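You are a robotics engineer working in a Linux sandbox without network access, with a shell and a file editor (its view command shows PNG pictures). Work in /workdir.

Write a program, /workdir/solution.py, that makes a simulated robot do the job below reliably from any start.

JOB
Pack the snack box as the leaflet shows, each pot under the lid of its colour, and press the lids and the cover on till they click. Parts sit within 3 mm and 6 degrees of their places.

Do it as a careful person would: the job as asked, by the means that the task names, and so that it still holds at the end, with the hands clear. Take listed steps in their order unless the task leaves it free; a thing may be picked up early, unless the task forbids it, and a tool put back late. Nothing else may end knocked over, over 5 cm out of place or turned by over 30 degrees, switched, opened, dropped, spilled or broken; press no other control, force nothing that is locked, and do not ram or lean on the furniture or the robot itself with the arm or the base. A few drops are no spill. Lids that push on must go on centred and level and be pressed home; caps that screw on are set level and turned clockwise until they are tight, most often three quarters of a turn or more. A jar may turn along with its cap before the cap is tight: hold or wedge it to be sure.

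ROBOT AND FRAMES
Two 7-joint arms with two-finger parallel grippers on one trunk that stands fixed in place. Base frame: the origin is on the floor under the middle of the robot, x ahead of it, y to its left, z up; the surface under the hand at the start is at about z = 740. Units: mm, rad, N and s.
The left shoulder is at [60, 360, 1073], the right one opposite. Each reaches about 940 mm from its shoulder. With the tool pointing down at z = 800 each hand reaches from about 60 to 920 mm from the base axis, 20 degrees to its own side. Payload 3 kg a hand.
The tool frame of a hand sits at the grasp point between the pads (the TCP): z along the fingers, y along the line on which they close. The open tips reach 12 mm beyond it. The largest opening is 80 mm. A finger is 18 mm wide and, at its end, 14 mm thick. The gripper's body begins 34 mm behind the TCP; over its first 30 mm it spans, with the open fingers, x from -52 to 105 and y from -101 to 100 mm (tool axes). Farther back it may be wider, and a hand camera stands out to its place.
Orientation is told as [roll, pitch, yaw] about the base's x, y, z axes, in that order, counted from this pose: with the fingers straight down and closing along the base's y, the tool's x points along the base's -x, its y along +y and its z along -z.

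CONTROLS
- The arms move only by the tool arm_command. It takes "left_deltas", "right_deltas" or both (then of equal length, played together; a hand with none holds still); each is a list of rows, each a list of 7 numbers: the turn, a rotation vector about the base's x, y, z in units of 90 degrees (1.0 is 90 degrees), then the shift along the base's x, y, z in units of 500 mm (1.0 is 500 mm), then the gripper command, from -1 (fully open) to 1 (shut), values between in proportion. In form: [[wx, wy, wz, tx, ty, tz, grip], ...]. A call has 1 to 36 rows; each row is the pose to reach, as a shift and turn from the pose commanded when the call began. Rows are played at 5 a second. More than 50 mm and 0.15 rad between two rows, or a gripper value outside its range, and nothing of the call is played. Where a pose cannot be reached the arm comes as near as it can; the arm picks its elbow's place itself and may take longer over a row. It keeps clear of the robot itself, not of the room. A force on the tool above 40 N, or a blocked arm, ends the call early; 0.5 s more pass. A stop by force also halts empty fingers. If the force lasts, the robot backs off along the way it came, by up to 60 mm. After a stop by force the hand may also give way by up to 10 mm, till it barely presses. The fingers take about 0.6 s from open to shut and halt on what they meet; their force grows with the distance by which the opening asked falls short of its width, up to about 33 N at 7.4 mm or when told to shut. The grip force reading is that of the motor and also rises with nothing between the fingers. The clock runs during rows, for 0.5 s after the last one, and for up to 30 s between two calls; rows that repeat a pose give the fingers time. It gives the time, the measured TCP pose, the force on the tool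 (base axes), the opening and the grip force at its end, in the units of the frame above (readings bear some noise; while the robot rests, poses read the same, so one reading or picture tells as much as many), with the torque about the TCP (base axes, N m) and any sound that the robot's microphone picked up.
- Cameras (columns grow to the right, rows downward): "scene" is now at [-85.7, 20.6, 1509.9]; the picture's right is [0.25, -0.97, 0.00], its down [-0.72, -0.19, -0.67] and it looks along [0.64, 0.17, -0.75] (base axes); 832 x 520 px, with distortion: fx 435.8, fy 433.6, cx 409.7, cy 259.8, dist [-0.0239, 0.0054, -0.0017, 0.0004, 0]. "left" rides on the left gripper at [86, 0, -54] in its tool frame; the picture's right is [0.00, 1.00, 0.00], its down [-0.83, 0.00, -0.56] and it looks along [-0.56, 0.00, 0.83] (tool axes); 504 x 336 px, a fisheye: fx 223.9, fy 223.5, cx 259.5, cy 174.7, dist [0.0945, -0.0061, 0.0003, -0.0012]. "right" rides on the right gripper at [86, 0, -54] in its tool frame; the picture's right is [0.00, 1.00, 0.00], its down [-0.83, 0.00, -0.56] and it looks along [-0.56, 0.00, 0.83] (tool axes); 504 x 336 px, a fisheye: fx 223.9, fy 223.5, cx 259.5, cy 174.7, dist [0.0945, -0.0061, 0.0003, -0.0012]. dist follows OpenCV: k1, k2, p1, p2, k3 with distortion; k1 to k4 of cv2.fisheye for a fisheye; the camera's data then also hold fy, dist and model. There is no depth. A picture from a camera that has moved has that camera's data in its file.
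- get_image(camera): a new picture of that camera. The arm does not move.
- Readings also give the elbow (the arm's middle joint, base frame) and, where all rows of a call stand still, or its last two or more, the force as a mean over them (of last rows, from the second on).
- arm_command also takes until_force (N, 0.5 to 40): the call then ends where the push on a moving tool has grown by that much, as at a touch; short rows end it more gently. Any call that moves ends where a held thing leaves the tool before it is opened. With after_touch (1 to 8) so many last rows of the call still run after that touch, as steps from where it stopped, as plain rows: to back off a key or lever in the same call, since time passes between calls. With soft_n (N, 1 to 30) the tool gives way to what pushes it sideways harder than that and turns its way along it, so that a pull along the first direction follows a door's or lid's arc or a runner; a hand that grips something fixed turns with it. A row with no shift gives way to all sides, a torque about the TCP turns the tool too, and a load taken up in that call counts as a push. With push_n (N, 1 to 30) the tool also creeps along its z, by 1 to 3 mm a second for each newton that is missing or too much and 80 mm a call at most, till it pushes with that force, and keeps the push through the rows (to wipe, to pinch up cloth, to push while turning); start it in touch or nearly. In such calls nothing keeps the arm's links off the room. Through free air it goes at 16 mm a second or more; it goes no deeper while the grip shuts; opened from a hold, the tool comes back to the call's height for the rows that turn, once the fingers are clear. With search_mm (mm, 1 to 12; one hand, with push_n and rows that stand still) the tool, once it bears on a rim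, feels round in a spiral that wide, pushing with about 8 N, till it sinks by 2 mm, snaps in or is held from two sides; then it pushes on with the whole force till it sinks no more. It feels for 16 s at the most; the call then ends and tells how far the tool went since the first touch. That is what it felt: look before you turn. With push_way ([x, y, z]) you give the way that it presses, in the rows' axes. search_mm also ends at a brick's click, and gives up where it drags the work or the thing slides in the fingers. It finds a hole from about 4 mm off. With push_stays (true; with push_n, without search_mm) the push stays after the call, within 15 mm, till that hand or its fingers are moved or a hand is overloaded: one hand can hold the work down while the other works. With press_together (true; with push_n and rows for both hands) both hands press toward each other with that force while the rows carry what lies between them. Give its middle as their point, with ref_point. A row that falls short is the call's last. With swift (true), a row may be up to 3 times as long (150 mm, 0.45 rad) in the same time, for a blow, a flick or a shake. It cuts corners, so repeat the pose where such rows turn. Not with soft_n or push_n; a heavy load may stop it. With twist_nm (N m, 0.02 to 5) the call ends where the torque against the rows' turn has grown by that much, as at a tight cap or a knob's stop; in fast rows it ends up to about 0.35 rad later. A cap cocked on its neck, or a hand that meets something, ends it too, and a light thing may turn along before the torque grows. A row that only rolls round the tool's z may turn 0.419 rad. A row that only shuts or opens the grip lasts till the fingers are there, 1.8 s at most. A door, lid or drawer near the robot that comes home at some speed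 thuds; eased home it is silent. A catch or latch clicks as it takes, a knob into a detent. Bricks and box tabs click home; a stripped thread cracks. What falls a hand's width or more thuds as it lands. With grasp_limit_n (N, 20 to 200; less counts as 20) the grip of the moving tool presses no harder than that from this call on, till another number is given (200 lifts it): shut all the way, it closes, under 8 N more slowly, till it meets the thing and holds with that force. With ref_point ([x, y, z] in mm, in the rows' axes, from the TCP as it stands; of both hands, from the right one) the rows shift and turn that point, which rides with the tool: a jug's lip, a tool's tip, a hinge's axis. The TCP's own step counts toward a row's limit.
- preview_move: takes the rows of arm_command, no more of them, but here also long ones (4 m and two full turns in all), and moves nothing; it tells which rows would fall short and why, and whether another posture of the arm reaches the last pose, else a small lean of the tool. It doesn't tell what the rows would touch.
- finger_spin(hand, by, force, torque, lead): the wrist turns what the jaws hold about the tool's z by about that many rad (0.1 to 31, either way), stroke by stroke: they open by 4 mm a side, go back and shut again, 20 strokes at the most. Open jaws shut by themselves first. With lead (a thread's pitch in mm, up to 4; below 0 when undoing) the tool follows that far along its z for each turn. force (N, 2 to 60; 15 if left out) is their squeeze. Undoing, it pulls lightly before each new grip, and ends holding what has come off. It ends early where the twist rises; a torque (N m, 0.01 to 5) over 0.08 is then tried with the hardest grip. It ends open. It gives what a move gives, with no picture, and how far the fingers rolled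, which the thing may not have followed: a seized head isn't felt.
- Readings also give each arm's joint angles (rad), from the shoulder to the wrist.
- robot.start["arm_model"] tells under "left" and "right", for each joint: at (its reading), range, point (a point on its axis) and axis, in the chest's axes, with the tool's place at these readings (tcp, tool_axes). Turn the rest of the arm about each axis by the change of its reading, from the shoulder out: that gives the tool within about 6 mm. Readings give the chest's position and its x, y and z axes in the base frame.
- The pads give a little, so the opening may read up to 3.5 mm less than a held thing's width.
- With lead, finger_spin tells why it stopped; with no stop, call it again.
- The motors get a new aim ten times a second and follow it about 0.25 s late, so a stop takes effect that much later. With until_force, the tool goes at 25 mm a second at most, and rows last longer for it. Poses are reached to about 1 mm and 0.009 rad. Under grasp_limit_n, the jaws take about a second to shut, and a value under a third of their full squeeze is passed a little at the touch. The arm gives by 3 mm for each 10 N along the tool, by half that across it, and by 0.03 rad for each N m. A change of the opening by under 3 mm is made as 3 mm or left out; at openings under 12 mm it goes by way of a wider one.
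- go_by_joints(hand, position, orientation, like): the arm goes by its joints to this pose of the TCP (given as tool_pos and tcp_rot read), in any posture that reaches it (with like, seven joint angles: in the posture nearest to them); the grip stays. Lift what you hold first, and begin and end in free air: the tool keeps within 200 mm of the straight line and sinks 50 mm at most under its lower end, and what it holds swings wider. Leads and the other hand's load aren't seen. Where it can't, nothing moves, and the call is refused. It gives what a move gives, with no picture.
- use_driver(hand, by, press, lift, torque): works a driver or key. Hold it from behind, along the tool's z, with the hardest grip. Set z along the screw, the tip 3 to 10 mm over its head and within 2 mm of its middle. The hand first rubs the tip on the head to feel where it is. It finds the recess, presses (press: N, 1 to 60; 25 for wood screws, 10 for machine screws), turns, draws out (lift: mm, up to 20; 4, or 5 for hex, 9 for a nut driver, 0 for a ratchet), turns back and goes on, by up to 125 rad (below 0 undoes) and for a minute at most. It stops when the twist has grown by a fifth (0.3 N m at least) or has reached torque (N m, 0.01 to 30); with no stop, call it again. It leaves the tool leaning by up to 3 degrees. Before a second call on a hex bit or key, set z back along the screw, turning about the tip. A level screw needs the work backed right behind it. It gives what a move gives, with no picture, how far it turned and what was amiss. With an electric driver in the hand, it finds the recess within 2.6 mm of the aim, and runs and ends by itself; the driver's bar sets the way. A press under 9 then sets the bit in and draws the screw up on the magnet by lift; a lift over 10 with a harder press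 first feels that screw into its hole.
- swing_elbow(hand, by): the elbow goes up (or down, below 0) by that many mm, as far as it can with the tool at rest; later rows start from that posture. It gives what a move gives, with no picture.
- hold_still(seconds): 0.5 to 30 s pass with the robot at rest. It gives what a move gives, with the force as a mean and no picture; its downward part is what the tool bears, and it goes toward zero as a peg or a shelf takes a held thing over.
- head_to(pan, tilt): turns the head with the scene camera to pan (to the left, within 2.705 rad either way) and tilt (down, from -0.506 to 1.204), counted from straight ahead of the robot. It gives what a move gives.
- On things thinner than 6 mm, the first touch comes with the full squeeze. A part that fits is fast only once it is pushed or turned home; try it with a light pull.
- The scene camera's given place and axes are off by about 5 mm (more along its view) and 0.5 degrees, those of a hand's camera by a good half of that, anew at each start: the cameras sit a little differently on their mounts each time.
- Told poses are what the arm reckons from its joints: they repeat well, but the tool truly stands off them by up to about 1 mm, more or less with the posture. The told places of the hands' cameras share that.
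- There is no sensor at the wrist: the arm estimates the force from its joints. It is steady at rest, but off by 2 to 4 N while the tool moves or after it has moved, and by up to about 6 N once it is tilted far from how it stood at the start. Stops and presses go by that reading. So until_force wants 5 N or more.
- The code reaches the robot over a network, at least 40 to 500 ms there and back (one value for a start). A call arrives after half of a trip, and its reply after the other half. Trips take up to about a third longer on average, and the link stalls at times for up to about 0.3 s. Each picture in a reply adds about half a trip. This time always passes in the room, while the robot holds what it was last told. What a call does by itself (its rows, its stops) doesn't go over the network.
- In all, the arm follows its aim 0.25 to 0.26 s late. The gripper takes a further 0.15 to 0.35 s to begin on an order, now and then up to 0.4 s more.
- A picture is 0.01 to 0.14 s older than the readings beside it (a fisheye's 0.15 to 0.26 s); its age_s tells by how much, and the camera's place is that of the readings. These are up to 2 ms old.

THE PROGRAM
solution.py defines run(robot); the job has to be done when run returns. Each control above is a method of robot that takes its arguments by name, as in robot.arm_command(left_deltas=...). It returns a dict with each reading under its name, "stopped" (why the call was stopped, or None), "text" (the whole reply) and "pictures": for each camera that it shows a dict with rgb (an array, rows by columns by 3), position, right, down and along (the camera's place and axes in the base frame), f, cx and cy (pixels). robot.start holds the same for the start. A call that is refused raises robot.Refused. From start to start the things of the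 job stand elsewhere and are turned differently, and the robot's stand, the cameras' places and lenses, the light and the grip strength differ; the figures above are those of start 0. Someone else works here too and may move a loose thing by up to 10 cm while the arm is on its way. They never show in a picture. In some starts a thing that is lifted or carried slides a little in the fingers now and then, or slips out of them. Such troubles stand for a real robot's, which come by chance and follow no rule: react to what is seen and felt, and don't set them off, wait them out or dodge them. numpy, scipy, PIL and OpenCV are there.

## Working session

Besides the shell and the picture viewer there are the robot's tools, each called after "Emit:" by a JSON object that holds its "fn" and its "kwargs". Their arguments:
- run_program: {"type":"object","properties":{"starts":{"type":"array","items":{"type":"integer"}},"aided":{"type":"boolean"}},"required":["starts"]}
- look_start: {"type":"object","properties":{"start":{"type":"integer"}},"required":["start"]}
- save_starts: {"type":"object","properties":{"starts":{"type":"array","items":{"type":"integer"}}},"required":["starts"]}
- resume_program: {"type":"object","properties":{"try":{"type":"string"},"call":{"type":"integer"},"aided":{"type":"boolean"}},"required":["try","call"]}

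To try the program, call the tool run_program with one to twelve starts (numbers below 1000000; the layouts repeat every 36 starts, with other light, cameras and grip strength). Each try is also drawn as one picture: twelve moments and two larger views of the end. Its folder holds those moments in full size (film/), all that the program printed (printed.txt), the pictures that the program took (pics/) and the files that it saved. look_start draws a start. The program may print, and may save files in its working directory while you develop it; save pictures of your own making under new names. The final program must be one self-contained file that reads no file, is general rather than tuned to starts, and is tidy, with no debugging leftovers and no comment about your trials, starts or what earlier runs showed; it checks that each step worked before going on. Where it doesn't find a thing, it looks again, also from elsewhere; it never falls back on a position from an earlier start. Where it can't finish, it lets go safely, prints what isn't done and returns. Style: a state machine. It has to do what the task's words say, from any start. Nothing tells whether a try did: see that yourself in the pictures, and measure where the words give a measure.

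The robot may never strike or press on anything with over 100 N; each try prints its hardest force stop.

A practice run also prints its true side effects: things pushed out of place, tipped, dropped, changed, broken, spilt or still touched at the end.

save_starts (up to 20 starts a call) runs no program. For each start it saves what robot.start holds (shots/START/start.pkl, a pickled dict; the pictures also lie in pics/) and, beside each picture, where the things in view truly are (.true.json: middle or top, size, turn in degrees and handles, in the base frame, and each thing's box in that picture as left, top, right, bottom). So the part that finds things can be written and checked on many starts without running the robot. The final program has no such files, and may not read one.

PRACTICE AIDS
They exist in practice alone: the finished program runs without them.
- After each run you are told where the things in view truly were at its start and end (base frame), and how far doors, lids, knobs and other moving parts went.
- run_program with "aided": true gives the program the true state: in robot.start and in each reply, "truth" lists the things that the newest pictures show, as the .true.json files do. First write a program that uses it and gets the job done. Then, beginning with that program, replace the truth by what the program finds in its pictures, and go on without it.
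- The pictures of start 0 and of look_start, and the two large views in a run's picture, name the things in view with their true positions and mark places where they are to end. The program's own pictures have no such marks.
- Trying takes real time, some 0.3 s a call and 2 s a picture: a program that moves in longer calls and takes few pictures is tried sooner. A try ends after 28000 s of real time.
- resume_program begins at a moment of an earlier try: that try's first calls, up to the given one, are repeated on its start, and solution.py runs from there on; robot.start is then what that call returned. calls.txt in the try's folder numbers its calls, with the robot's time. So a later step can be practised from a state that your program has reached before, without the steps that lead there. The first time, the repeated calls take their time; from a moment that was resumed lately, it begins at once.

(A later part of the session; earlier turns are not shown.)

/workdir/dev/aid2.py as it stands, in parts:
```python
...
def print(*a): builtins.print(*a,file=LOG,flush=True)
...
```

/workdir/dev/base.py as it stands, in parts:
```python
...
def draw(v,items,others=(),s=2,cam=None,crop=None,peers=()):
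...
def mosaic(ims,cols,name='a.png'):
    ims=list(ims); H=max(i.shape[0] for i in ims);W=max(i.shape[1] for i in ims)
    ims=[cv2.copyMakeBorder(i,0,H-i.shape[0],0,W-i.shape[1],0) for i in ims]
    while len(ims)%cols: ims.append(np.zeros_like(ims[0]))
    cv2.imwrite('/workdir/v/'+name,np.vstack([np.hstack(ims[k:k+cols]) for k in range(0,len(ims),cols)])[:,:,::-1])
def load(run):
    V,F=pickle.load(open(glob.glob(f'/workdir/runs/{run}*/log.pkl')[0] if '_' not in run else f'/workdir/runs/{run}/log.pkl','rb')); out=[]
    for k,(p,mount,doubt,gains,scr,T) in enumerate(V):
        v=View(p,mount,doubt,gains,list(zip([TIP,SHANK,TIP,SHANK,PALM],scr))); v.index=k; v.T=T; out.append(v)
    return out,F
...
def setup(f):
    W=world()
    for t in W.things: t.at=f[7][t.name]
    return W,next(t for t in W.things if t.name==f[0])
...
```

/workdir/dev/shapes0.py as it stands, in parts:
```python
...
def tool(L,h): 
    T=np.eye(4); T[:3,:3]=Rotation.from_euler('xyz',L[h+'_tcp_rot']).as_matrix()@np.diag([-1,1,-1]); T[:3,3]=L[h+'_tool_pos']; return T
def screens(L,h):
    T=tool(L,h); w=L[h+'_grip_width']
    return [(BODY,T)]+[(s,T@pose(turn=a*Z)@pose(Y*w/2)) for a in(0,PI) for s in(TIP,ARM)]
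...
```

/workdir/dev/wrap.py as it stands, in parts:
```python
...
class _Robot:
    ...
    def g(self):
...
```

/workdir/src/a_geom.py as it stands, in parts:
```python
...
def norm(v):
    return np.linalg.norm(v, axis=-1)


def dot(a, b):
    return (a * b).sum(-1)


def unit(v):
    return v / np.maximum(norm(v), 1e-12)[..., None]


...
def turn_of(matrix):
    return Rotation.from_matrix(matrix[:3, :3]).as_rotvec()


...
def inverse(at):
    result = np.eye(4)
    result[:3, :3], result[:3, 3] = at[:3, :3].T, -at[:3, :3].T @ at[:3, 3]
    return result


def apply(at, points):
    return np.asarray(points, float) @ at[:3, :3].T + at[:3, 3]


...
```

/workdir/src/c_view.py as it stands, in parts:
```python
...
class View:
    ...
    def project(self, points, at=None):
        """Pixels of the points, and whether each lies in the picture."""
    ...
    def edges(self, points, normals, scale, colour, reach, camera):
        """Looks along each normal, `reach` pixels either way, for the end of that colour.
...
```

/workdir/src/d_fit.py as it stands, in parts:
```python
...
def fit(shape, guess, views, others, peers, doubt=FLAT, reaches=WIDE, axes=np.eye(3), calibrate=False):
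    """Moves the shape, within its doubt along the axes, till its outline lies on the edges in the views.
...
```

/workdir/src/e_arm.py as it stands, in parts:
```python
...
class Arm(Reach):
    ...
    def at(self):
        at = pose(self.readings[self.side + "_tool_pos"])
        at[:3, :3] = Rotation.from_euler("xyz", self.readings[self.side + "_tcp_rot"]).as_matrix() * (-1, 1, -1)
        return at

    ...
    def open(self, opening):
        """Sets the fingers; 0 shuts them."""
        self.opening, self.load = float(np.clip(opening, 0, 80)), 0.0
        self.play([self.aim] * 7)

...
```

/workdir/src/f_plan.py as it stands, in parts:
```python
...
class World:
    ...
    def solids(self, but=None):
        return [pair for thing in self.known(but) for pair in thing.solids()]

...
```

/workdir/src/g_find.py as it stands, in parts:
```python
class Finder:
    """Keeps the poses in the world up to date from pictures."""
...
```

Emit:
{"fn": "run_program", "kwargs": {"starts": [2], "aided": true}}

```text
start 2: the program ran to its end; ended at 584 s after 203 calls; force stops 0; side effects: none; picture: runs/014_start2/film.png
truly, at the start (base frame, mm): teal snack box middle [489.0, 33.0, 757.0], turned -154.0 degrees; white divider middle [680.0, 67.0, 759.0], turned -103.0 degrees; yellow divider middle [723.0, 57.0, 759.0], turned -103.0 degrees; ice pack middle [782.0, 398.0, 763.0], turned -171.0 degrees; green toddler spoon middle [772.0, 176.0, 746.0], turned 64.0 degrees; orange toddler fork middle [713.0, 436.0, 746.0], turned 4.0 degrees; red snack pot middle [474.0, -235.0, 762.0], turned 170.0 degrees; green snack pot middle [643.0, -384.0, 762.0], turned -165.0 degrees; yellow snack pot middle [843.0, -284.0, 762.0], turned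 42.0 degrees; purple snack pot middle [558.0, -238.0, 762.0], turned 5.0 degrees; red pot lid middle [641.0, -267.0, 745.0], turned -153.0 degrees; green pot lid middle [756.0, -64.0, 745.0], turned -140.0 degrees; yellow pot lid middle [726.0, -160.0, 745.0], turned -154.0 degrees; purple pot lid middle [490.0, -327.0, 745.0], turned -45.0 degrees; snack box cover middle [534.0, 300.0, 776.0], turned -135.0 degrees; small drainer middle [701.0, 62.0, 746.0], turned -103.0 degrees
truly, at the end (base frame, mm): teal snack box middle [481.0, 37.0, 757.0], turned -144.0 degrees; white divider middle [521.0, 65.0, 759.0], turned -144.0 degrees; yellow divider middle [402.0, 141.0, 755.0], turned -135.0 degrees; ice pack middle [782.0, 398.0, 763.0], turned -171.0 degrees; green toddler spoon middle [772.0, 176.0, 746.0], turned 64.0 degrees; orange toddler fork middle [713.0, 436.0, 746.0], turned 4.0 degrees; red snack pot middle [474.0, -235.0, 762.0], turned 170.0 degrees; green snack pot middle [643.0, -384.0, 762.0], turned -165.0 degrees; yellow snack pot middle [843.0, -284.0, 762.0], turned 42.0 degrees; purple snack pot middle [558.0, -238.0, 762.0], turned 5.0 degrees; red pot lid middle [641.0, -267.0, 745.0], turned -153.0 degrees; green pot lid middle [756.0, -64.0, 745.0], turned -140.0 degrees; yellow pot lid middle [726.0, -160.0, 745.0], turned -154.0 degrees; purple pot lid middle [490.0, -327.0, 745.0], turned -45.0 degrees; snack box cover middle [534.0, 300.0, 776.0], turned -135.0 degrees
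Giving up: the yellow divider doesn't go in
Not done: yellow divider, ice pack, spoon, fork, red pot, green pot, yellow pot, purple pot, red lid, green lid, yellow lid, purple lid, cover
```

```bash
cd /workdir && grep -v "^    #" runs/014_start2/log.txt | cut -c1-330 | grep -v -e locate -e EXP -e "   fit" | sed -n '6,80p'; tail -1 runs/014_start2/log.txt
```

```text
GRASP white divider left #46 t106
CARRY white divider left #52 t118
INSERT white divider left #53 t121
  TRY (-2, 0) at [-2.6 0.7 22.2] held [-0.3 0.0 27.4] box [489.4 32.0 740.3]
    S [-3.0 0.7 10.7] F [0.9 -1.1 2.7] dt 4 stopped in row 2 (left hand): it sank and bears again, or is held from two sides; the commanded pose is now the measured one ['the left tool went since the first touch: [-1.1, -0.7, -9.9]', 'stopped in row 2 (left hand): it sank and bears again, or is held from two sides; the commanded
    S [-2.5 1.4 9.5] F [1.1 3.2 8.1] dt 17 None ['the left tool went since the first touch: [-0.2, -0.6, -1.1]']
    S [-0.9 1.7 9.2] F [0.1 -0.7 12.5] dt 17 None ['the left tool went since the first touch: [-1.2, -0.2, -0.4]']
  TRY (3, 0) at [3.1 0.1 3.4] held [-0.8 -0.0 25.9] box [486.1 31.5 740.3]
  TRY (0, 2.5) at [-0.4 2.7 22.0] held [-0.8 -0.0 25.9] box [485.7 30.6 740.4]
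    S [3.6 4.7 -0.5] F [0.8 0.8 3.0] dt 10 stopped in row 2 (left hand): it sank and bears again, or is held from two sides; the commanded pose is now the measured one 
  TRY (-1.5, -2.5) at [-1.4 -2.0 20.9] held [-0.9 -0.0 24.8] box [485.9 30.1 740.7]
    S [-4.5 -3.3 11.4] F [0.5 0.3 4.3] dt 6 stopped in row 2 (left hand): it sank and bears again, or is held from two sides; the commanded pose is now the measured one 
    S [-5.1 -1.2 10.7] F [2.2 0.6 8.0] dt 17 None 
    S [-6.4 -10.8 10.9] F [3.9 -1.1 8.0] dt 14 None 
  TRY (2.5, 2) at [2.7 2.8 23.2] held [0.9 -0.1 24.7] box [489.5 40.0 740.8]
    S [6.0 1.5 13.9] F [-0.4 -0.2 0.8] dt 5 stopped in row 2 (left hand): it sank and bears again, or is held from two sides; the commanded pose is now the measured one 
    S [15.1 -1.8 12.8] F [-2.7 -4.0 14.7] dt 9 None 
    S [25.2 0.9 13.9] F [-0.6 4.3 8.2] dt 13 None 
  TRY (-1, 1) at [-1.4 1.1 22.2] held [0.9 -0.1 24.8] box [489.9 37.3 740.7]
    S [3.1 -1.9 -0.6] F [-1.7 -1.2 3.5] dt 6 stopped in row 2 (left hand): it sank and bears again, or is held from two sides; the commanded pose is now the measured one 
CHECK white divider left #93 t292
  RESULT white divider True misfit 0.63 seen [-0.5 -0.9 1.6] true [-0.2 -0.1 0.0] yaw 0 tilt 0
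NEXT white divider left #97 t298
PLAN yellow divider left #97 t298
  pick PACK left c3 lean0 slack69 open26 [-16.0 0.0 26.5]
APPROACH yellow divider left #97 t298
GRASP yellow divider left #99 t301
CARRY yellow divider left #105 t313
INSERT yellow divider left #106 t317
  TRY (-2, 0) at [-0.3 0.1 27.7] held [-15.9 -0.0 28.4] box [487.6 37.2 740.7]
    S [-1.4 -1.2 -2.3] F [-1.1 0.3 4.0] dt 6 stopped in row 2 (left hand): it sank and bears again, or is held from two sides; the commanded pose is now the measured one ['the left tool went since the first touch: [-2.0, -0.3, -29.8]', 'stopped in row 2 (left hand): it sank and bears again, or is held from two sides; the command
  TRY (3, 0) at [3.2 -0.4 19.0] held [-15.9 -0.0 28.9] box [485.6 38.1 740.6]
    S [1.4 -1.2 11.1] F [-2.5 -1.3 1.6] dt 3 stopped in row 2 (left hand): it sank and bears again, or is held from two sides; the commanded pose is now the measured one 
    S [3.2 -1.8 -3.2] F [0.9 1.4 7.2] dt 18 None 
  TRY (0, 2.5) at [1.4 3.2 27.4] held [-15.9 0.0 27.9] box [484.2 36.1 740.9]
    S [0.9 2.3 21.3] F [-0.4 1.0 2.0] dt 4 stopped in row 2 (left hand): it sank and bears again, or is held from two sides; the commanded pose is now the measured one 
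    S [2.0 0.4 12.2] F [0.6 -1.0 3.5] dt 5 stopped in row 2 (left hand): it sank and bears again, or is held from two sides; the commanded pose is now the measured one 
    S [3.0 0.9 -3.2] F [1.6 -1.6 8.8] dt 18 None 
  TRY (-1.5, -2.5) at [-1.1 -2.5 27.8] held [-15.9 0.0 27.2] box [483.2 36.0 740.8]
    S [-3.3 0.5 13.5] F [-1.7 -0.5 2.7] dt 7 stopped in row 2 (left hand): it sank and bears again, or is held from two sides; the commanded pose is now the measured one 
    S [-2.5 0.9 12.6] F [-5.1 -2.6 9.3] dt 17 None 
    S [-2.9 2.1 12.2] F [-4.0 -2.2 11.3] dt 17 None 
  TRY (2.5, 2) at [2.8 2.1 27.6] held [-15.8 0.0 26.8] box [486.5 37.6 740.7]
    S [2.4 -1.6 11.8] F [-0.9 -1.0 1.1] dt 6 stopped in row 2 (left hand): it sank and bears again, or is held from two sides; the commanded pose is now the measured one 
    S [5.0 -3.1 -2.1] F [0.4 0.9 8.4] dt 18 None 
  TRY (-1, 1) at [-0.6 1.5 29.1] held [-15.9 0.0 25.9] box [484.2 34.4 740.6]
    S [-0.6 -1.5 -1.4] F [-2.1 -0.8 5.2] dt 6 stopped in row 2 (left hand): it sank and bears again, or is held from two sides; the commanded pose is now the measured one 
FINISH yellow divider left #198 t564
real 770 cpu 13
real 770 cpu 13
```

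View /workdir/runs/014_start2/film.png

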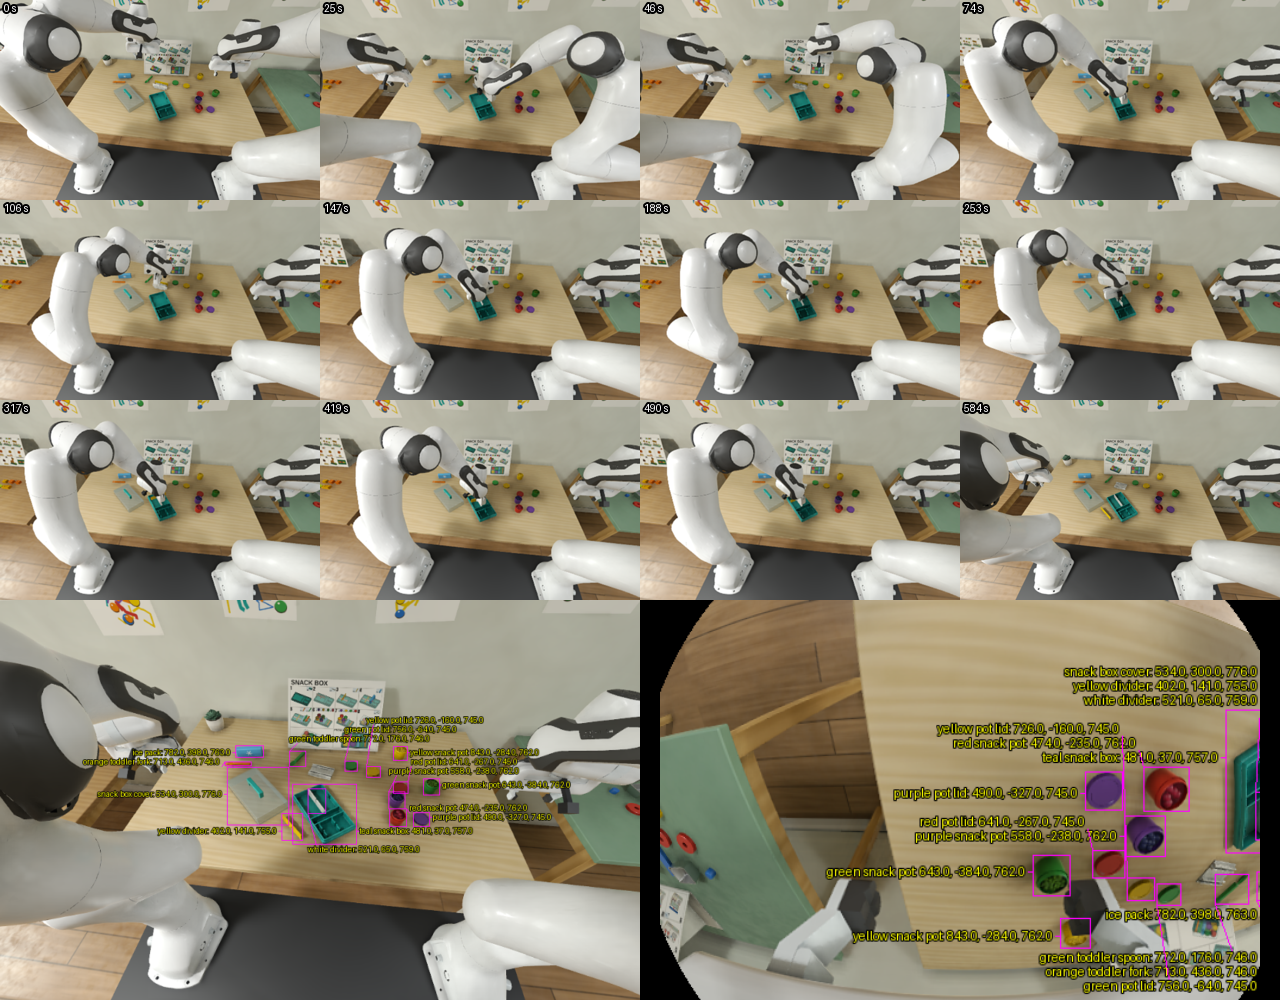

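```bash
cd /workdir && awk '/TRY \(-1, 1\) at \[-0.6/{f=1} f' runs/014_start2/log.txt | cut -c1-150 | sed -n '4,50p'; python3 - <<'E'
exec(open('/workdir/dev/base.py').read())
V,F=load('014_start2')
idx=[len(V)-14,len(V)-20,len(V)-1, 25]
mosaic([cv2.resize(np.clip(V[i].rgb*1.2,0,255).astype(np.uint8)[20:336,110:410],None,fx=2.2,fy=2.2,interpolation=cv2.INTER_CUBIC) for i in idx],2)
E
```

```text
    #142 l 7 d [0.0 0.0 46.8] -> [513.5 75.6 815.2] F [-0.4 -1.0 2.0] w 3.5  
   fit yellow divider v[42] s0.88 n58 moved [0.0 -0.0 0.5] err [1.0 -0.9 0.2] yaw 0.1 tilt 1/0 
   fit yellow divider v[42] s0.98 n57 moved [0.2 -0.3 -1.0] err [1.5 -1.6 -0.8] yaw 0.1 tilt 1/0 
   fit box v[42] s0.97 n175 moved [-1.9 1.3 0.1] err [0.4 -0.3 0.7] yaw 0.6 tilt 0/0 
   fit white divider v[42] s0.83 n101 moved [-0.6 1.0 -0.0] err [0.7 2.3 2.2] yaw 0.6 tilt 1/0 
    #144 l 3 d [-0.8 3.4 -6.4] -> [512.4 79.2 809.0] F [-0.2 -1.4 1.8] w 3.5  
    #145 l 21 d [0.1 -0.0 -46.0] -> [513.5 79.4 799.0] F [-0.4 0.8 3.4] w 3.5 STOP row 7  the force on the tool changed b {'stopped in row 7 (left han
    #146 l 4 d [0.0 0.0 16.0] -> [513.3 79.2 814.9] F [-2.4 -0.2 1.3] w 3.5  
   fit yellow divider v[43] s0.93 n58 moved [0.0 -0.0 -0.4] err [1.6 -1.1 0.1] yaw -0.4 tilt 0/1 
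   fit yellow divider v[43] s0.98 n58 moved [0.2 -0.3 -2.2] err [2.2 -2.0 -2.0] yaw -0.4 tilt 3/1 
   fit box v[43] s0.97 n175 moved [0.1 0.1 -0.2] err [0.5 -0.2 0.5] yaw 0.6 tilt 0/0 
   fit white divider v[43] s0.89 n96 moved [0.1 -0.1 -0.0] err [0.9 2.2 2.0] yaw 0.7 tilt 0/0 
    #148 l 3 d [-0.7 -0.2 -5.8] -> [512.1 79.2 809.3] F [-1.4 -0.3 2.9] w 3.5  
    #149 l 21 d [0.2 -0.0 -46.0] -> [512.8 78.1 799.2] F [-1.8 -0.9 1.6] w 3.5 STOP row 7  the force on the tool changed b {'stopped in row 7 (left ha
    #150 l 4 d [0.0 0.0 16.0] -> [511.7 78.5 815.1] F [-0.7 -0.8 1.0] w 3.5  
   fit yellow divider v[44] s0.91 n58 moved [-0.0 0.0 -0.4] err [1.1 -0.6 -0.2] yaw 0.6 tilt 0/1 
   fit yellow divider v[44] s0.97 n58 moved [0.4 -0.6 -1.7] err [1.8 -1.7 -1.9] yaw 0.6 tilt 2/1 
   fit box v[44] s0.97 n173 moved [0.0 0.0 -0.1] err [0.5 -0.2 0.4] yaw 0.6 tilt 0/0 
   fit white divider v[44] s0.83 n101 moved [-0.0 -0.1 -0.0] err [0.9 2.2 1.8] yaw 0.6 tilt 0/0 
    #152 l 3 d [0.7 0.1 -5.7] -> [513.0 79.0 808.8] F [-1.9 0.6 1.9] w 3.5  
    #153 l 21 d [0.1 -0.2 -45.8] -> [513.8 78.6 799.1] F [-0.7 -0.6 3.5] w 3.5 STOP row 7  the force on the tool changed b {'stopped in row 7 (left ha
    #154 l 4 d [0.0 0.0 16.3] -> [512.6 79.3 815.2] F [-1.0 -0.3 3.5] w 3.5  
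   fit yellow divider v[45] s0.91 n58 moved [-0.0 -0.0 -0.3] err [1.1 -1.2 -0.5] yaw 0.6 tilt 0/1 
   fit yellow divider v[45] s0.95 n58 moved [0.3 -0.6 -1.7] err [1.8 -2.2 -2.1] yaw 0.6 tilt 2/1 
   fit box v[45] s0.97 n172 moved [0.1 -0.3 -0.0] err [0.7 -0.4 0.4] yaw 0.6 tilt 0/0 
   fit white divider v[45] s0.90 n96 moved [0.0 -0.0 -0.0] err [1.1 1.9 1.8] yaw 0.6 tilt 0/0 
    #156 l 3 d [-1.1 0.7 -5.7] -> [511.7 79.2 809.6] F [-0.3 -1.6 2.8] w 3.5  
    #157 l 21 d [0.2 0.1 -46.0] -> [512.0 79.2 799.2] F [-1.1 1.3 1.6] w 3.5 STOP row 7  the force on the tool changed b {'stopped in row 7 (left hand
    #158 l 4 d [0.0 0.0 16.5] -> [511.7 79.9 815.3] F [-0.6 -0.7 2.6] w 3.5  
   fit yellow divider v[46] s0.90 n59 moved [-0.0 -0.0 -0.1] err [1.3 -1.5 -0.1] yaw 0.5 tilt 1/1 
   fit yellow divider v[46] s0.98 n57 moved [0.3 -0.6 -1.7] err [2.0 -2.6 -1.8] yaw 0.5 tilt 3/1 
   fit box v[46] s0.96 n174 moved [0.0 0.2 0.2] err [0.7 -0.2 0.6] yaw 0.5 tilt 0/0 
   fit white divider v[46] s0.88 n97 moved [-0.0 0.0 -0.0] err [0.1 2.1 2.0] yaw 0.6 tilt 0/0 
    #160 l 3 d [1.6 0.1 -5.6] -> [513.2 79.6 810.0] F [-1.1 -0.6 2.3] w 3.5  
    #161 l 21 d [0.1 -0.0 -46.0] -> [513.9 79.4 799.0] F [0.2 0.3 3.4] w 3.5 STOP row 7  the force on the tool changed b {'stopped in row 7 (left hand
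    #162 l 4 d [0.0 0.0 17.0] -> [513.3 80.2 815.5] F [-2.4 -0.5 1.2] w 3.5  
   fit yellow divider v[47] s0.92 n59 moved [-0.0 -0.0 -0.1] err [0.9 -1.3 -0.3] yaw 0.5 tilt 0/1 
   fit yellow divider v[47] s0.97 n58 moved [0.3 -0.6 -1.2] err [1.6 -2.3 -1.5] yaw 0.6 tilt 2/1 
   fit box v[47] s0.97 n177 moved [-0.2 -0.0 -0.1] err [0.5 -0.2 0.5] yaw 0.6 tilt 0/0 
   fit white divider v[47] s0.89 n97 moved [0.2 0.1 -0.0] err [0.0 2.3 1.9] yaw 0.8 tilt 0/0 
    #164 l 3 d [-1.5 -0.9 -5.9] -> [511.8 78.4 810.0] F [-1.0 -0.5 2.2] w 3.5  
    #165 l 21 d [0.1 0.1 -46.0] -> [512.4 78.8 799.0] F [-1.8 0.3 1.9] w 3.5 STOP row 7  the force on the tool changed b {'stopped in row 7 (left hand
    #166 l 4 d [0.0 0.0 17.0] -> [511.8 79.1 815.5] F [-0.6 -0.4 4.5] w 3.5  
   fit yellow divider v[48] s0.88 n59 moved [-0.0 -0.0 0.0] err [1.2 -1.5 -0.8] yaw -0.3 tilt 1/1 
   fit yellow divider v[48] s0.98 n57 moved [0.3 -0.5 -1.6] err [1.9 -2.5 -2.4] yaw -0.4 tilt 3/1 
   fit box v[48] s0.97 n177 moved [0.1 -0.0 0.2] err [0.6 -0.3 0.7] yaw 0.6 tilt 0/0 
   fit white divider v[48] s0.85 n100 moved [0.0 -0.3 0.0] err [0.2 2.0 2.1] yaw 0.8 tilt 0/0 
```

View /workdir/v/a.png

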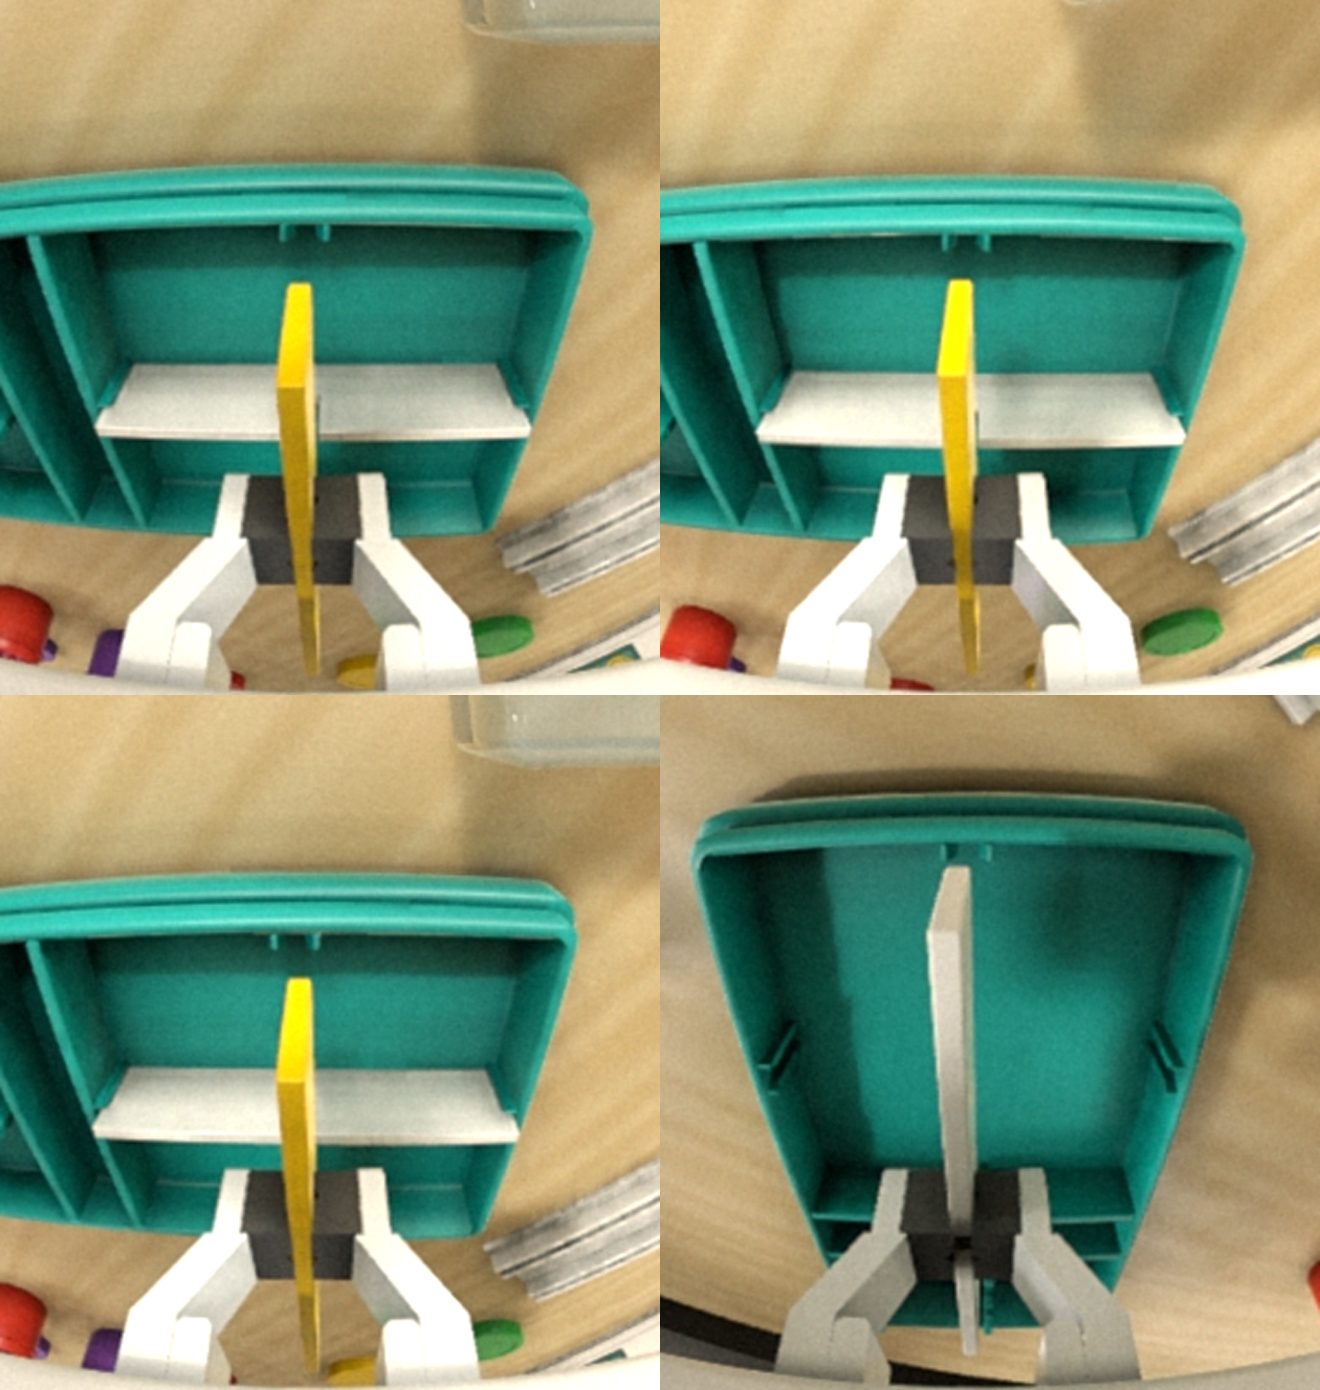

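```bash
cd /workdir && cat > dev/t3.py <<'E'
exec(open('/workdir/dev/base.py').read())
ims=[]
for run in ('013_start2','013_start6','014_start2'):
    V,F=load(run)
    for name in ('white divider','yellow divider'):
        fs=[f for f in F if f[0]==name and len(f[1])==1 and f[2][2,3]>770]
        f=fs[0]; W,t=setup(f); v=V[f[1][0]]; g=f[2]
        loc=apply(inverse(g),v.at[:3,3]); s=np.sign(loc[0]); half=t.shape.corners[:,0].max()
        def meas(P,N):
            P=apply(g,P); N=unit(N@g[:3,:3].T); ray=unit(P-v.at[:3,3]); N=unit(N-dot(N,ray)[:,None]*ray); sc=norm(P-v.at[:3,3])/v.focal[0]
            o,ok=v.edges(P,N,sc,t.shape.colour,6,v.at); return (o*sc).round(2),ok*1
        ys=np.linspace(-1,1,3)
        a=meas([(s*(half-.3),y,0.2) for y in ys],np.array([(s,0,-.3)]*3)); c=meas([(-s*(half-.2),y,29.7) for y in ys],np.array([(-s*.3,0,1)]*3))
        e1=meas([(s*x,2.05,29.7) for x in (55,45,35,-45,-55)],np.array([(0,1,0)]*5)); e2=meas([(s*x,-2.05,29.7) for x in (55,45,35,-45,-55)],np.array([(0,-1,0)]*5))
        print(run,name,loc.round(1),'near',a[0],a[1],'far',c[0],c[1],'+y',e1[0],'-y',e2[0])
        uv=v.project(apply(g,[(s*half,0,0),(-s*half,0,30)]))[0]
        im=draw(v,[(t.shape,g)],s=6)
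        for u in uv: 
            u=(u*6).astype(int); ims.append(cv2.copyMakeBorder(im,200,200,200,200,0)[u[1]+100:u[1]+300,u[0]+100:u[0]+300])
mosaic(ims,6)
E
python3 dev/t3.py
```

```text
013_start2 white divider [-85.3   5.   82.2] near [0.12 0.12 0.13] [1 1 1] far [-3.18 -2.73 -2.72] [1 1 1] +y [1.11 0.7  0.67 1.55 0.15] -y [-0.42 -0.49 -0.37 -0.6  -1.08]
013_start2 yellow divider [-101.3    5.    83. ] near [-0.09 -0.12 -0.11] [1 1 1] far [ 0.17  0.3  -0.3 ] [1 1 1] +y [ 0.08  0.23  0.61  0.16 -0.07] -y [-0.37 -0.22 -0.17 -0.86 -0.78]
013_start6 white divider [-89.1  -2.1  79.5] near [1.07 1.14 1.14] [1 1 1] far [-0.32 -0.16 -0.07] [1 1 1] +y [ 0.19  0.15  0.15 -0.08 -0.62] -y [-0.07 -0.07  0.07  0.09 -0.14]
013_start6 yellow divider [-104.3   -2.1   79.7] near [0.91 0.98 0.96] [1 1 1] far [-0.91 -0.55 -0.89] [1 1 1] +y [-0.08  0.32  0.37 -0.39 -0.76] -y [-0.52 -0.17 -0.12  0.36  0.41]
014_start2 white divider [-85.8   5.   82.6] near [0.64 0.66 0.64] [1 1 1] far [-0.35 -0.21 -0.27] [1 1 1] +y [1.14 0.67 1.2  2.46 0.18] -y [-0.03 -0.11 -0.04 -0.46 -0.36]
014_start2 yellow divider [-101.3    5.    82.5] near [-0.41 -0.39 -0.42] [1 1 1] far [-2.35  0.22  0.17] [1 1 1] +y [0.07 0.03 0.65 0.2  0.06] -y [-0.37 -0.43 -0.17 -0.72 -0.84]
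```

View /workdir/v/a.png

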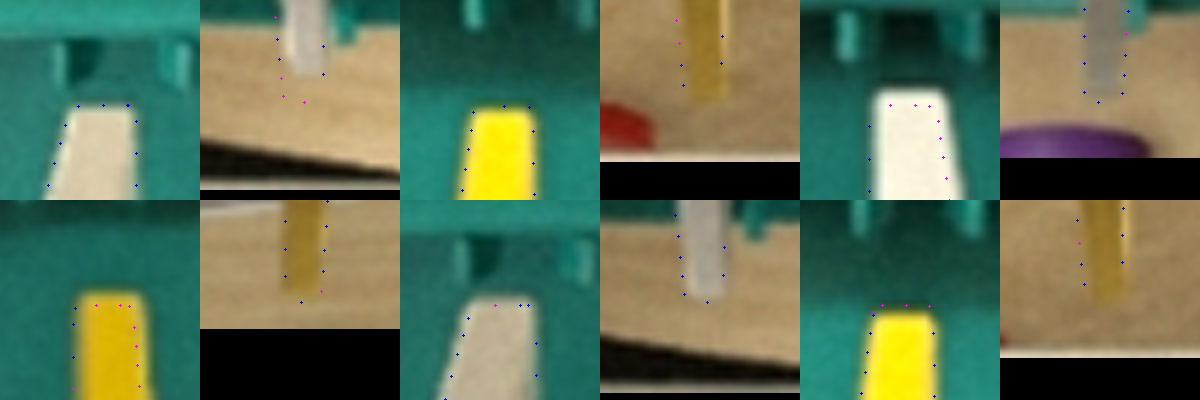

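```bash
cd /workdir && cat > dev/t3.py <<'E'
exec(open('/workdir/dev/base.py').read())
ims=[]
for run in ('014_start2','013_start6'):
    V,F=load(run)
    f=[f for f in F if f[0]=='white divider' and len(f[1])==2][0]
    W,t=setup(f); seat=W.box.at@t.seat
    fb=F[[k for k,g in enumerate(F) if g is f][0]-1]
    vs=[V[i] for i in f[1]]
    for v,c in zip(vs,fb[5]): v.at=c; v.doubt=np.full(6,1e-5)
    for dz in (1,0.3,0.05):
        r=Finder(W).fit(t,seat,vs,(3,3,dz,0.02,0.02,0.05)); o=inverse(seat)@r.at
        print(run,dz,round(r.support,2),o[:3,3].round(2),apply(o,(0,0,30)).round(2),turn_of(o).round(3))
    for v in vs: ims.append(draw(v,[(t.shape,seat),(W.box.shape,W.box.at)],W.solids(t),3)[60:660,430:1130])
mosaic(ims,2)
E
python3 dev/t3.py
```

```text
014_start2 1 0.87 [-0.57 -0.87  1.58] [-0.68 -0.54 31.58] [-0.011 -0.004 -0.   ]
014_start2 0.3 0.77 [-0.33 -0.03  0.55] [-0.33 -0.25 30.55] [0.007 0.    0.002]
014_start2 0.05 0.73 [-0.24  0.41  0.01] [-1.400e-01  1.000e-02  3.001e+01] [0.013 0.003 0.004]
013_start6 1 0.97 [-0.71  0.07  0.23] [-0.74 -0.   30.23] [ 0.002 -0.001 -0.005]
013_start6 0.3 0.98 [-0.69  0.18  0.12] [-7.200e-01  1.000e-02  3.012e+01] [ 0.006 -0.001 -0.005]
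013_start6 0.05 0.97 [-0.67  0.28  0.01] [-7.e-01  2.e-02  3.e+01] [ 0.009 -0.001 -0.005]
```

View /workdir/v/a.png

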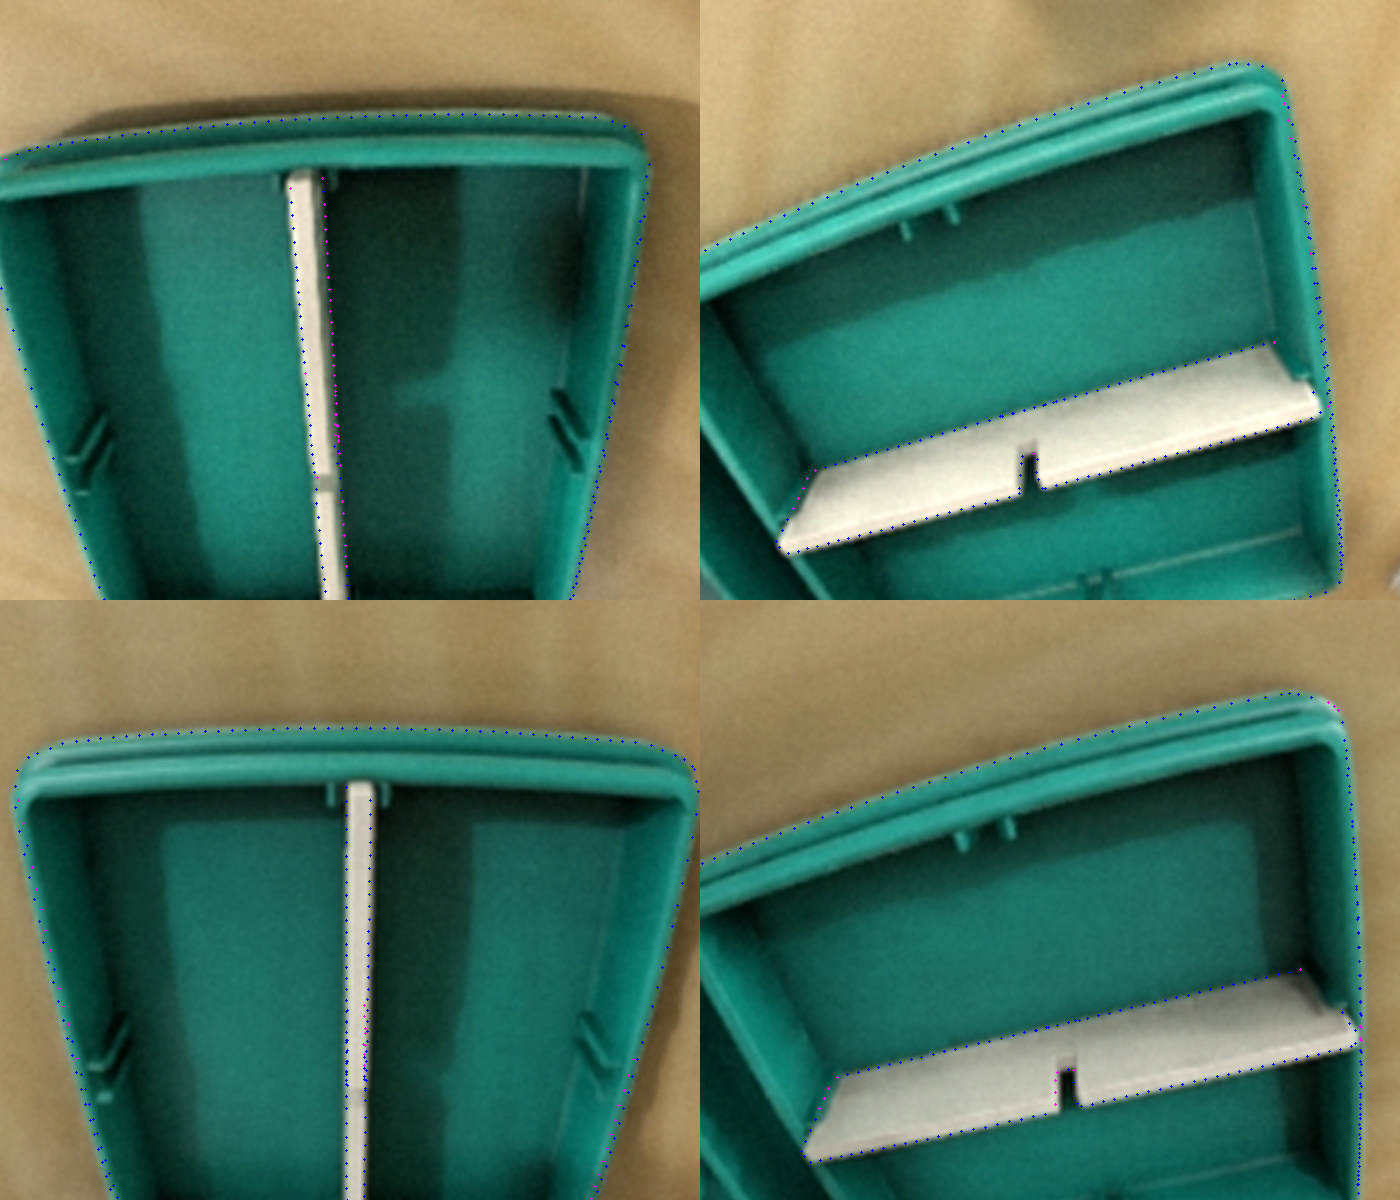

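```bash
cd /workdir && cat > dev/t3.py <<'E'
exec(open('/workdir/dev/base.py').read())
for run in ('013_start2','013_start6','014_start2','012_start2','012_start6'):
    V,F=load(run)
    for name in ('white divider','yellow divider'):
        fs=[f for f in F if f[0]==name and len(f[1])==1 and f[2][2,3]>770][::2]
        if not fs: continue
        W,t=setup(fs[0]); print(run,name)
        eye=None
        for k,f in enumerate(fs[:4]):
            v=V[f[1][0]]; W,t=setup(f); tool=v.screens[4][1]
            if k==0: h0=inverse(f[2])@tool
            s=''
            for d in ((1.5,.5,4,1e-3,.004,.005),(1.5,.5,1,1e-3,.04,.005),(1.5,.5,3,1e-3,.03,.005)):
                r=Finder(W).fit(t,tool@inverse(h0),[v],d,axes=tool[:3,:3]); o=inverse(tool)@r.at; o0=inverse(h0)
                s+=' | s%.2f d %s p %.1f'%(r.support,(o-o0)[:3,3].round(1),np.degrees(turn_of(o@inverse(o0))[1]))
            T=v.T.get(name); print('  ',k,s,'truez %.1f'%(tool[2,3]-T['centre'][2]+15-h0[2,3]),T['tilt'])
E
python3 dev/t3.py
```

```text
013_start2 white divider
   0  | s0.93 d [-0.3  0.1  1.9] p -0.0 | s0.93 d [-0.3  0.1  0.4] p -0.9 | s0.93 d [-0.5  0.1  1.8] p -0.6 truez 2.9 0
   1  | s0.90 d [-0.7  0.1  2.8] p -0.0 | s0.94 d [-0.4  0.2  0.4] p -1.2 | s0.93 d [-0.6  0.1  1.6] p -0.8 truez 3.7 0
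   2  | s0.92 d [-0.6  0.1  2.9] p -0.0 | s0.97 d [-0.3  0.2  0.5] p -0.8 | s0.97 d [-0.5  0.1  2. ] p -0.3 truez 3.6 1
   3  | s1.00 d [-0.6  0.1  2.7] p -0.0 | s0.98 d [-0.4  0.2  0.6] p -1.2 | s0.99 d [-0.6  0.1  2.4] p -0.6 truez 3.8 1
013_start2 yellow divider
   0  | s0.90 d [-0.7 -0.   1.2] p 0.0 | s0.90 d [-0.2  0.1  0.2] p 0.1 | s0.88 d [-0.6  0.   1.1] p 0.1 truez -0.1 0
   1  | s0.88 d [-0.7 -0.   1.5] p -0.0 | s0.90 d [-0.2  0.   0.3] p -0.2 | s0.90 d [-0.6 -0.   1.2] p -0.0 truez -0.5 1
   2  | s0.93 d [-0.7 -0.   1.6] p 0.0 | s0.91 d [0.1 0.1 0.3] p -0.3 | s0.92 d [-0.5  0.   1.2] p 0.0 truez 0.3 0
   3  | s0.88 d [-0.7 -0.   1.1] p 0.0 | s0.93 d [-0.1  0.1  0.3] p 0.1 | s0.91 d [-0.5  0.   1. ] p 0.3 truez -0.2 0
013_start6 white divider
   0  | s0.98 d [0.7 0.1 0.4] p -0.0 | s0.99 d [0.7 0.1 0.3] p -0.2 | s0.98 d [0.5 0.1 0.7] p -0.4 truez 0.5 1
   1  | s0.96 d [0.6 0.1 0.8] p -0.0 | s0.97 d [ 0.6  0.1 -0. ] p -0.9 | s0.98 d [ 0.6  0.1 -0. ] p -0.7 truez 0.4 0
   2  | s0.99 d [0.6 0.1 0.9] p -0.0 | s0.98 d [0.8 0.1 0.3] p 0.2 | s0.99 d [0.5 0.1 0.9] p -0.1 truez -0.0 0
   3  | s0.98 d [0.6 0.1 0.7] p -0.0 | s0.98 d [0.6 0.1 0.1] p -0.5 | s0.98 d [0.6 0.1 0.2] p -0.4 truez 0.8 0
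013_start6 yellow divider
   0  | s0.95 d [0.3 0.2 0.9] p -0.0 | s0.95 d [0.7 0.2 0.3] p 0.2 | s0.97 d [0.3 0.2 0.9] p -0.1 truez 0.2 0
   1  | s0.95 d [0.2 0.2 1.1] p -0.0 | s0.95 d [0.7 0.2 0.4] p 0.3 | s0.97 d [0.3 0.2 1. ] p -0.0 truez 0.2 0
   2  | s0.95 d [0.2 0.2 1.2] p 0.0 | s0.94 d [0.8 0.2 0.4] p 0.4 | s0.95 d [0.3 0.2 1.1] p 0.1 truez 0.7 0
   3  | s0.97 d [0.1 0.2 1.3] p 0.0 | s0.95 d [0.8 0.1 0.4] p 0.5 | s0.95 d [0.3 0.2 1.1] p 0.2 truez 0.4 0
014_start2 white divider
   0  | s0.99 d [0.3 0.1 0.5] p -0.0 | s0.99 d [0.4 0.1 0.2] p 0.0 | s0.99 d [0.3 0.1 0.4] p -0.1 truez 0.4 0
   1  | s0.81 d [ 0.1 -0.  -2.1] p 0.0 | s0.98 d [ 1.2 -0.  -0.3] p 4.4 | s0.94 d [ 0.8  0.  -1.5] p 2.6 truez -2.1 12
   2  | s0.84 d [ 0.1 -0.  -2.2] p 0.0 | s0.99 d [ 1.1 -0.  -0.2] p 4.4 | s0.98 d [ 0.9  0.  -1.3] p 3.0 truez -1.1 1
   3  | s0.69 d [-0.1 -0.  -2.3] p 0.0 | s0.83 d [ 0.7 -0.1 -0.3] p 4.0 | s0.74 d [ 0.3 -0.1 -1.7] p 1.7 truez -0.7 0
014_start2 yellow divider
   0  | s0.93 d [-0.8  0.   1.1] p 0.0 | s0.91 d [0.1 0.1 0.3] p -0.1 | s0.95 d [-0.7  0.   0.9] p 0.0 truez 0.5 0
   1  | s0.86 d [-0.9  0.   1. ] p 0.0 | s0.81 d [0.2 0.1 0.3] p 0.0 | s0.86 d [-0.8  0.   0.8] p 0.2 truez -0.1 0
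   2  | s0.86 d [-0.  -0.   0.7] p 0.0 | s0.88 d [0.4 0.  0.2] p 0.7 | s0.88 d [0.2 0.  1. ] p 0.6 truez -0.7 0
   3  | s0.91 d [-0.8  0.  -0.1] p 0.0 | s0.93 d [-0.7  0.   0. ] p 0.7 | s0.90 d [-0.8  0.  -0.1] p 0.4 truez -1.1 1
012_start2 white divider
   0  | s0.97 d [-0.4  0.   0.1] p 0.0 | s0.97 d [-0.4  0.   0. ] p 0.1 | s0.97 d [-0.4  0.   0.1] p 0.0 truez -0.2 0
   1  | s0.98 d [-0.6 -0.   0.2] p -0.0 | s0.97 d [-0.4  0.   0. ] p 0.1 | s0.98 d [-0.6 -0.   0.2] p 0.0 truez -0.1 0
012_start2 yellow divider
   0  | s0.89 d [-0.5  0.   1. ] p -0.0 | s0.91 d [-0.4  0.   0.4] p -0.1 | s0.89 d [-0.6 -0.   0.9] p -0.3 truez 0.6 0
   1  | s0.86 d [-0.7 -0.   1.5] p -0.0 | s0.89 d [-0.4  0.   0.4] p -0.2 | s0.87 d [-0.6 -0.   0.8] p -0.5 truez -0.1 0
   2  | s0.90 d [-0.6 -0.   1.2] p -0.0 | s0.90 d [-0.4  0.   0.3] p -0.2 | s0.91 d [-0.6 -0.   0.9] p -0.5 truez 0.3 0
   3  | s0.86 d [-0.5  0.   0.9] p -0.0 | s0.86 d [-0.4  0.   0.4] p -0.1 | s0.89 d [-0.7  0.   0.9] p -0.3 truez 0.3 0
012_start6 white divider
   0  | s0.98 d [0.3 0.1 1.2] p 0.0 | s0.98 d [0.7 0.1 0.3] p 0.3 | s0.97 d [0.4 0.1 1. ] p 0.1 truez 0.0 0
012_start6 yellow divider
   0  | s0.98 d [0.3 0.2 0.8] p -0.0 | s0.94 d [0.6 0.2 0.4] p 0.1 | s0.98 d [0.2 0.2 1. ] p -0.2 truez 0.5 0
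   1  | s0.95 d [0.2 0.2 1. ] p -0.0 | s0.94 d [0.6 0.2 0.4] p 0.3 | s0.95 d [0.3 0.2 1. ] p -0.0 truez 0.1 1
   2  | s0.96 d [0.2 0.2 1.1] p 0.0 | s0.95 d [0.6 0.2 0.3] p 0.3 | s0.96 d [0.2 0.2 0.9] p 0.1 truez 0.3 1
   3  | s0.99 d [0.  0.2 1.4] p 0.0 | s0.95 d [0.5 0.2 0.3] p 0.3 | s0.96 d [0.2 0.2 1.1] p 0.3 truez -0.3 1
```

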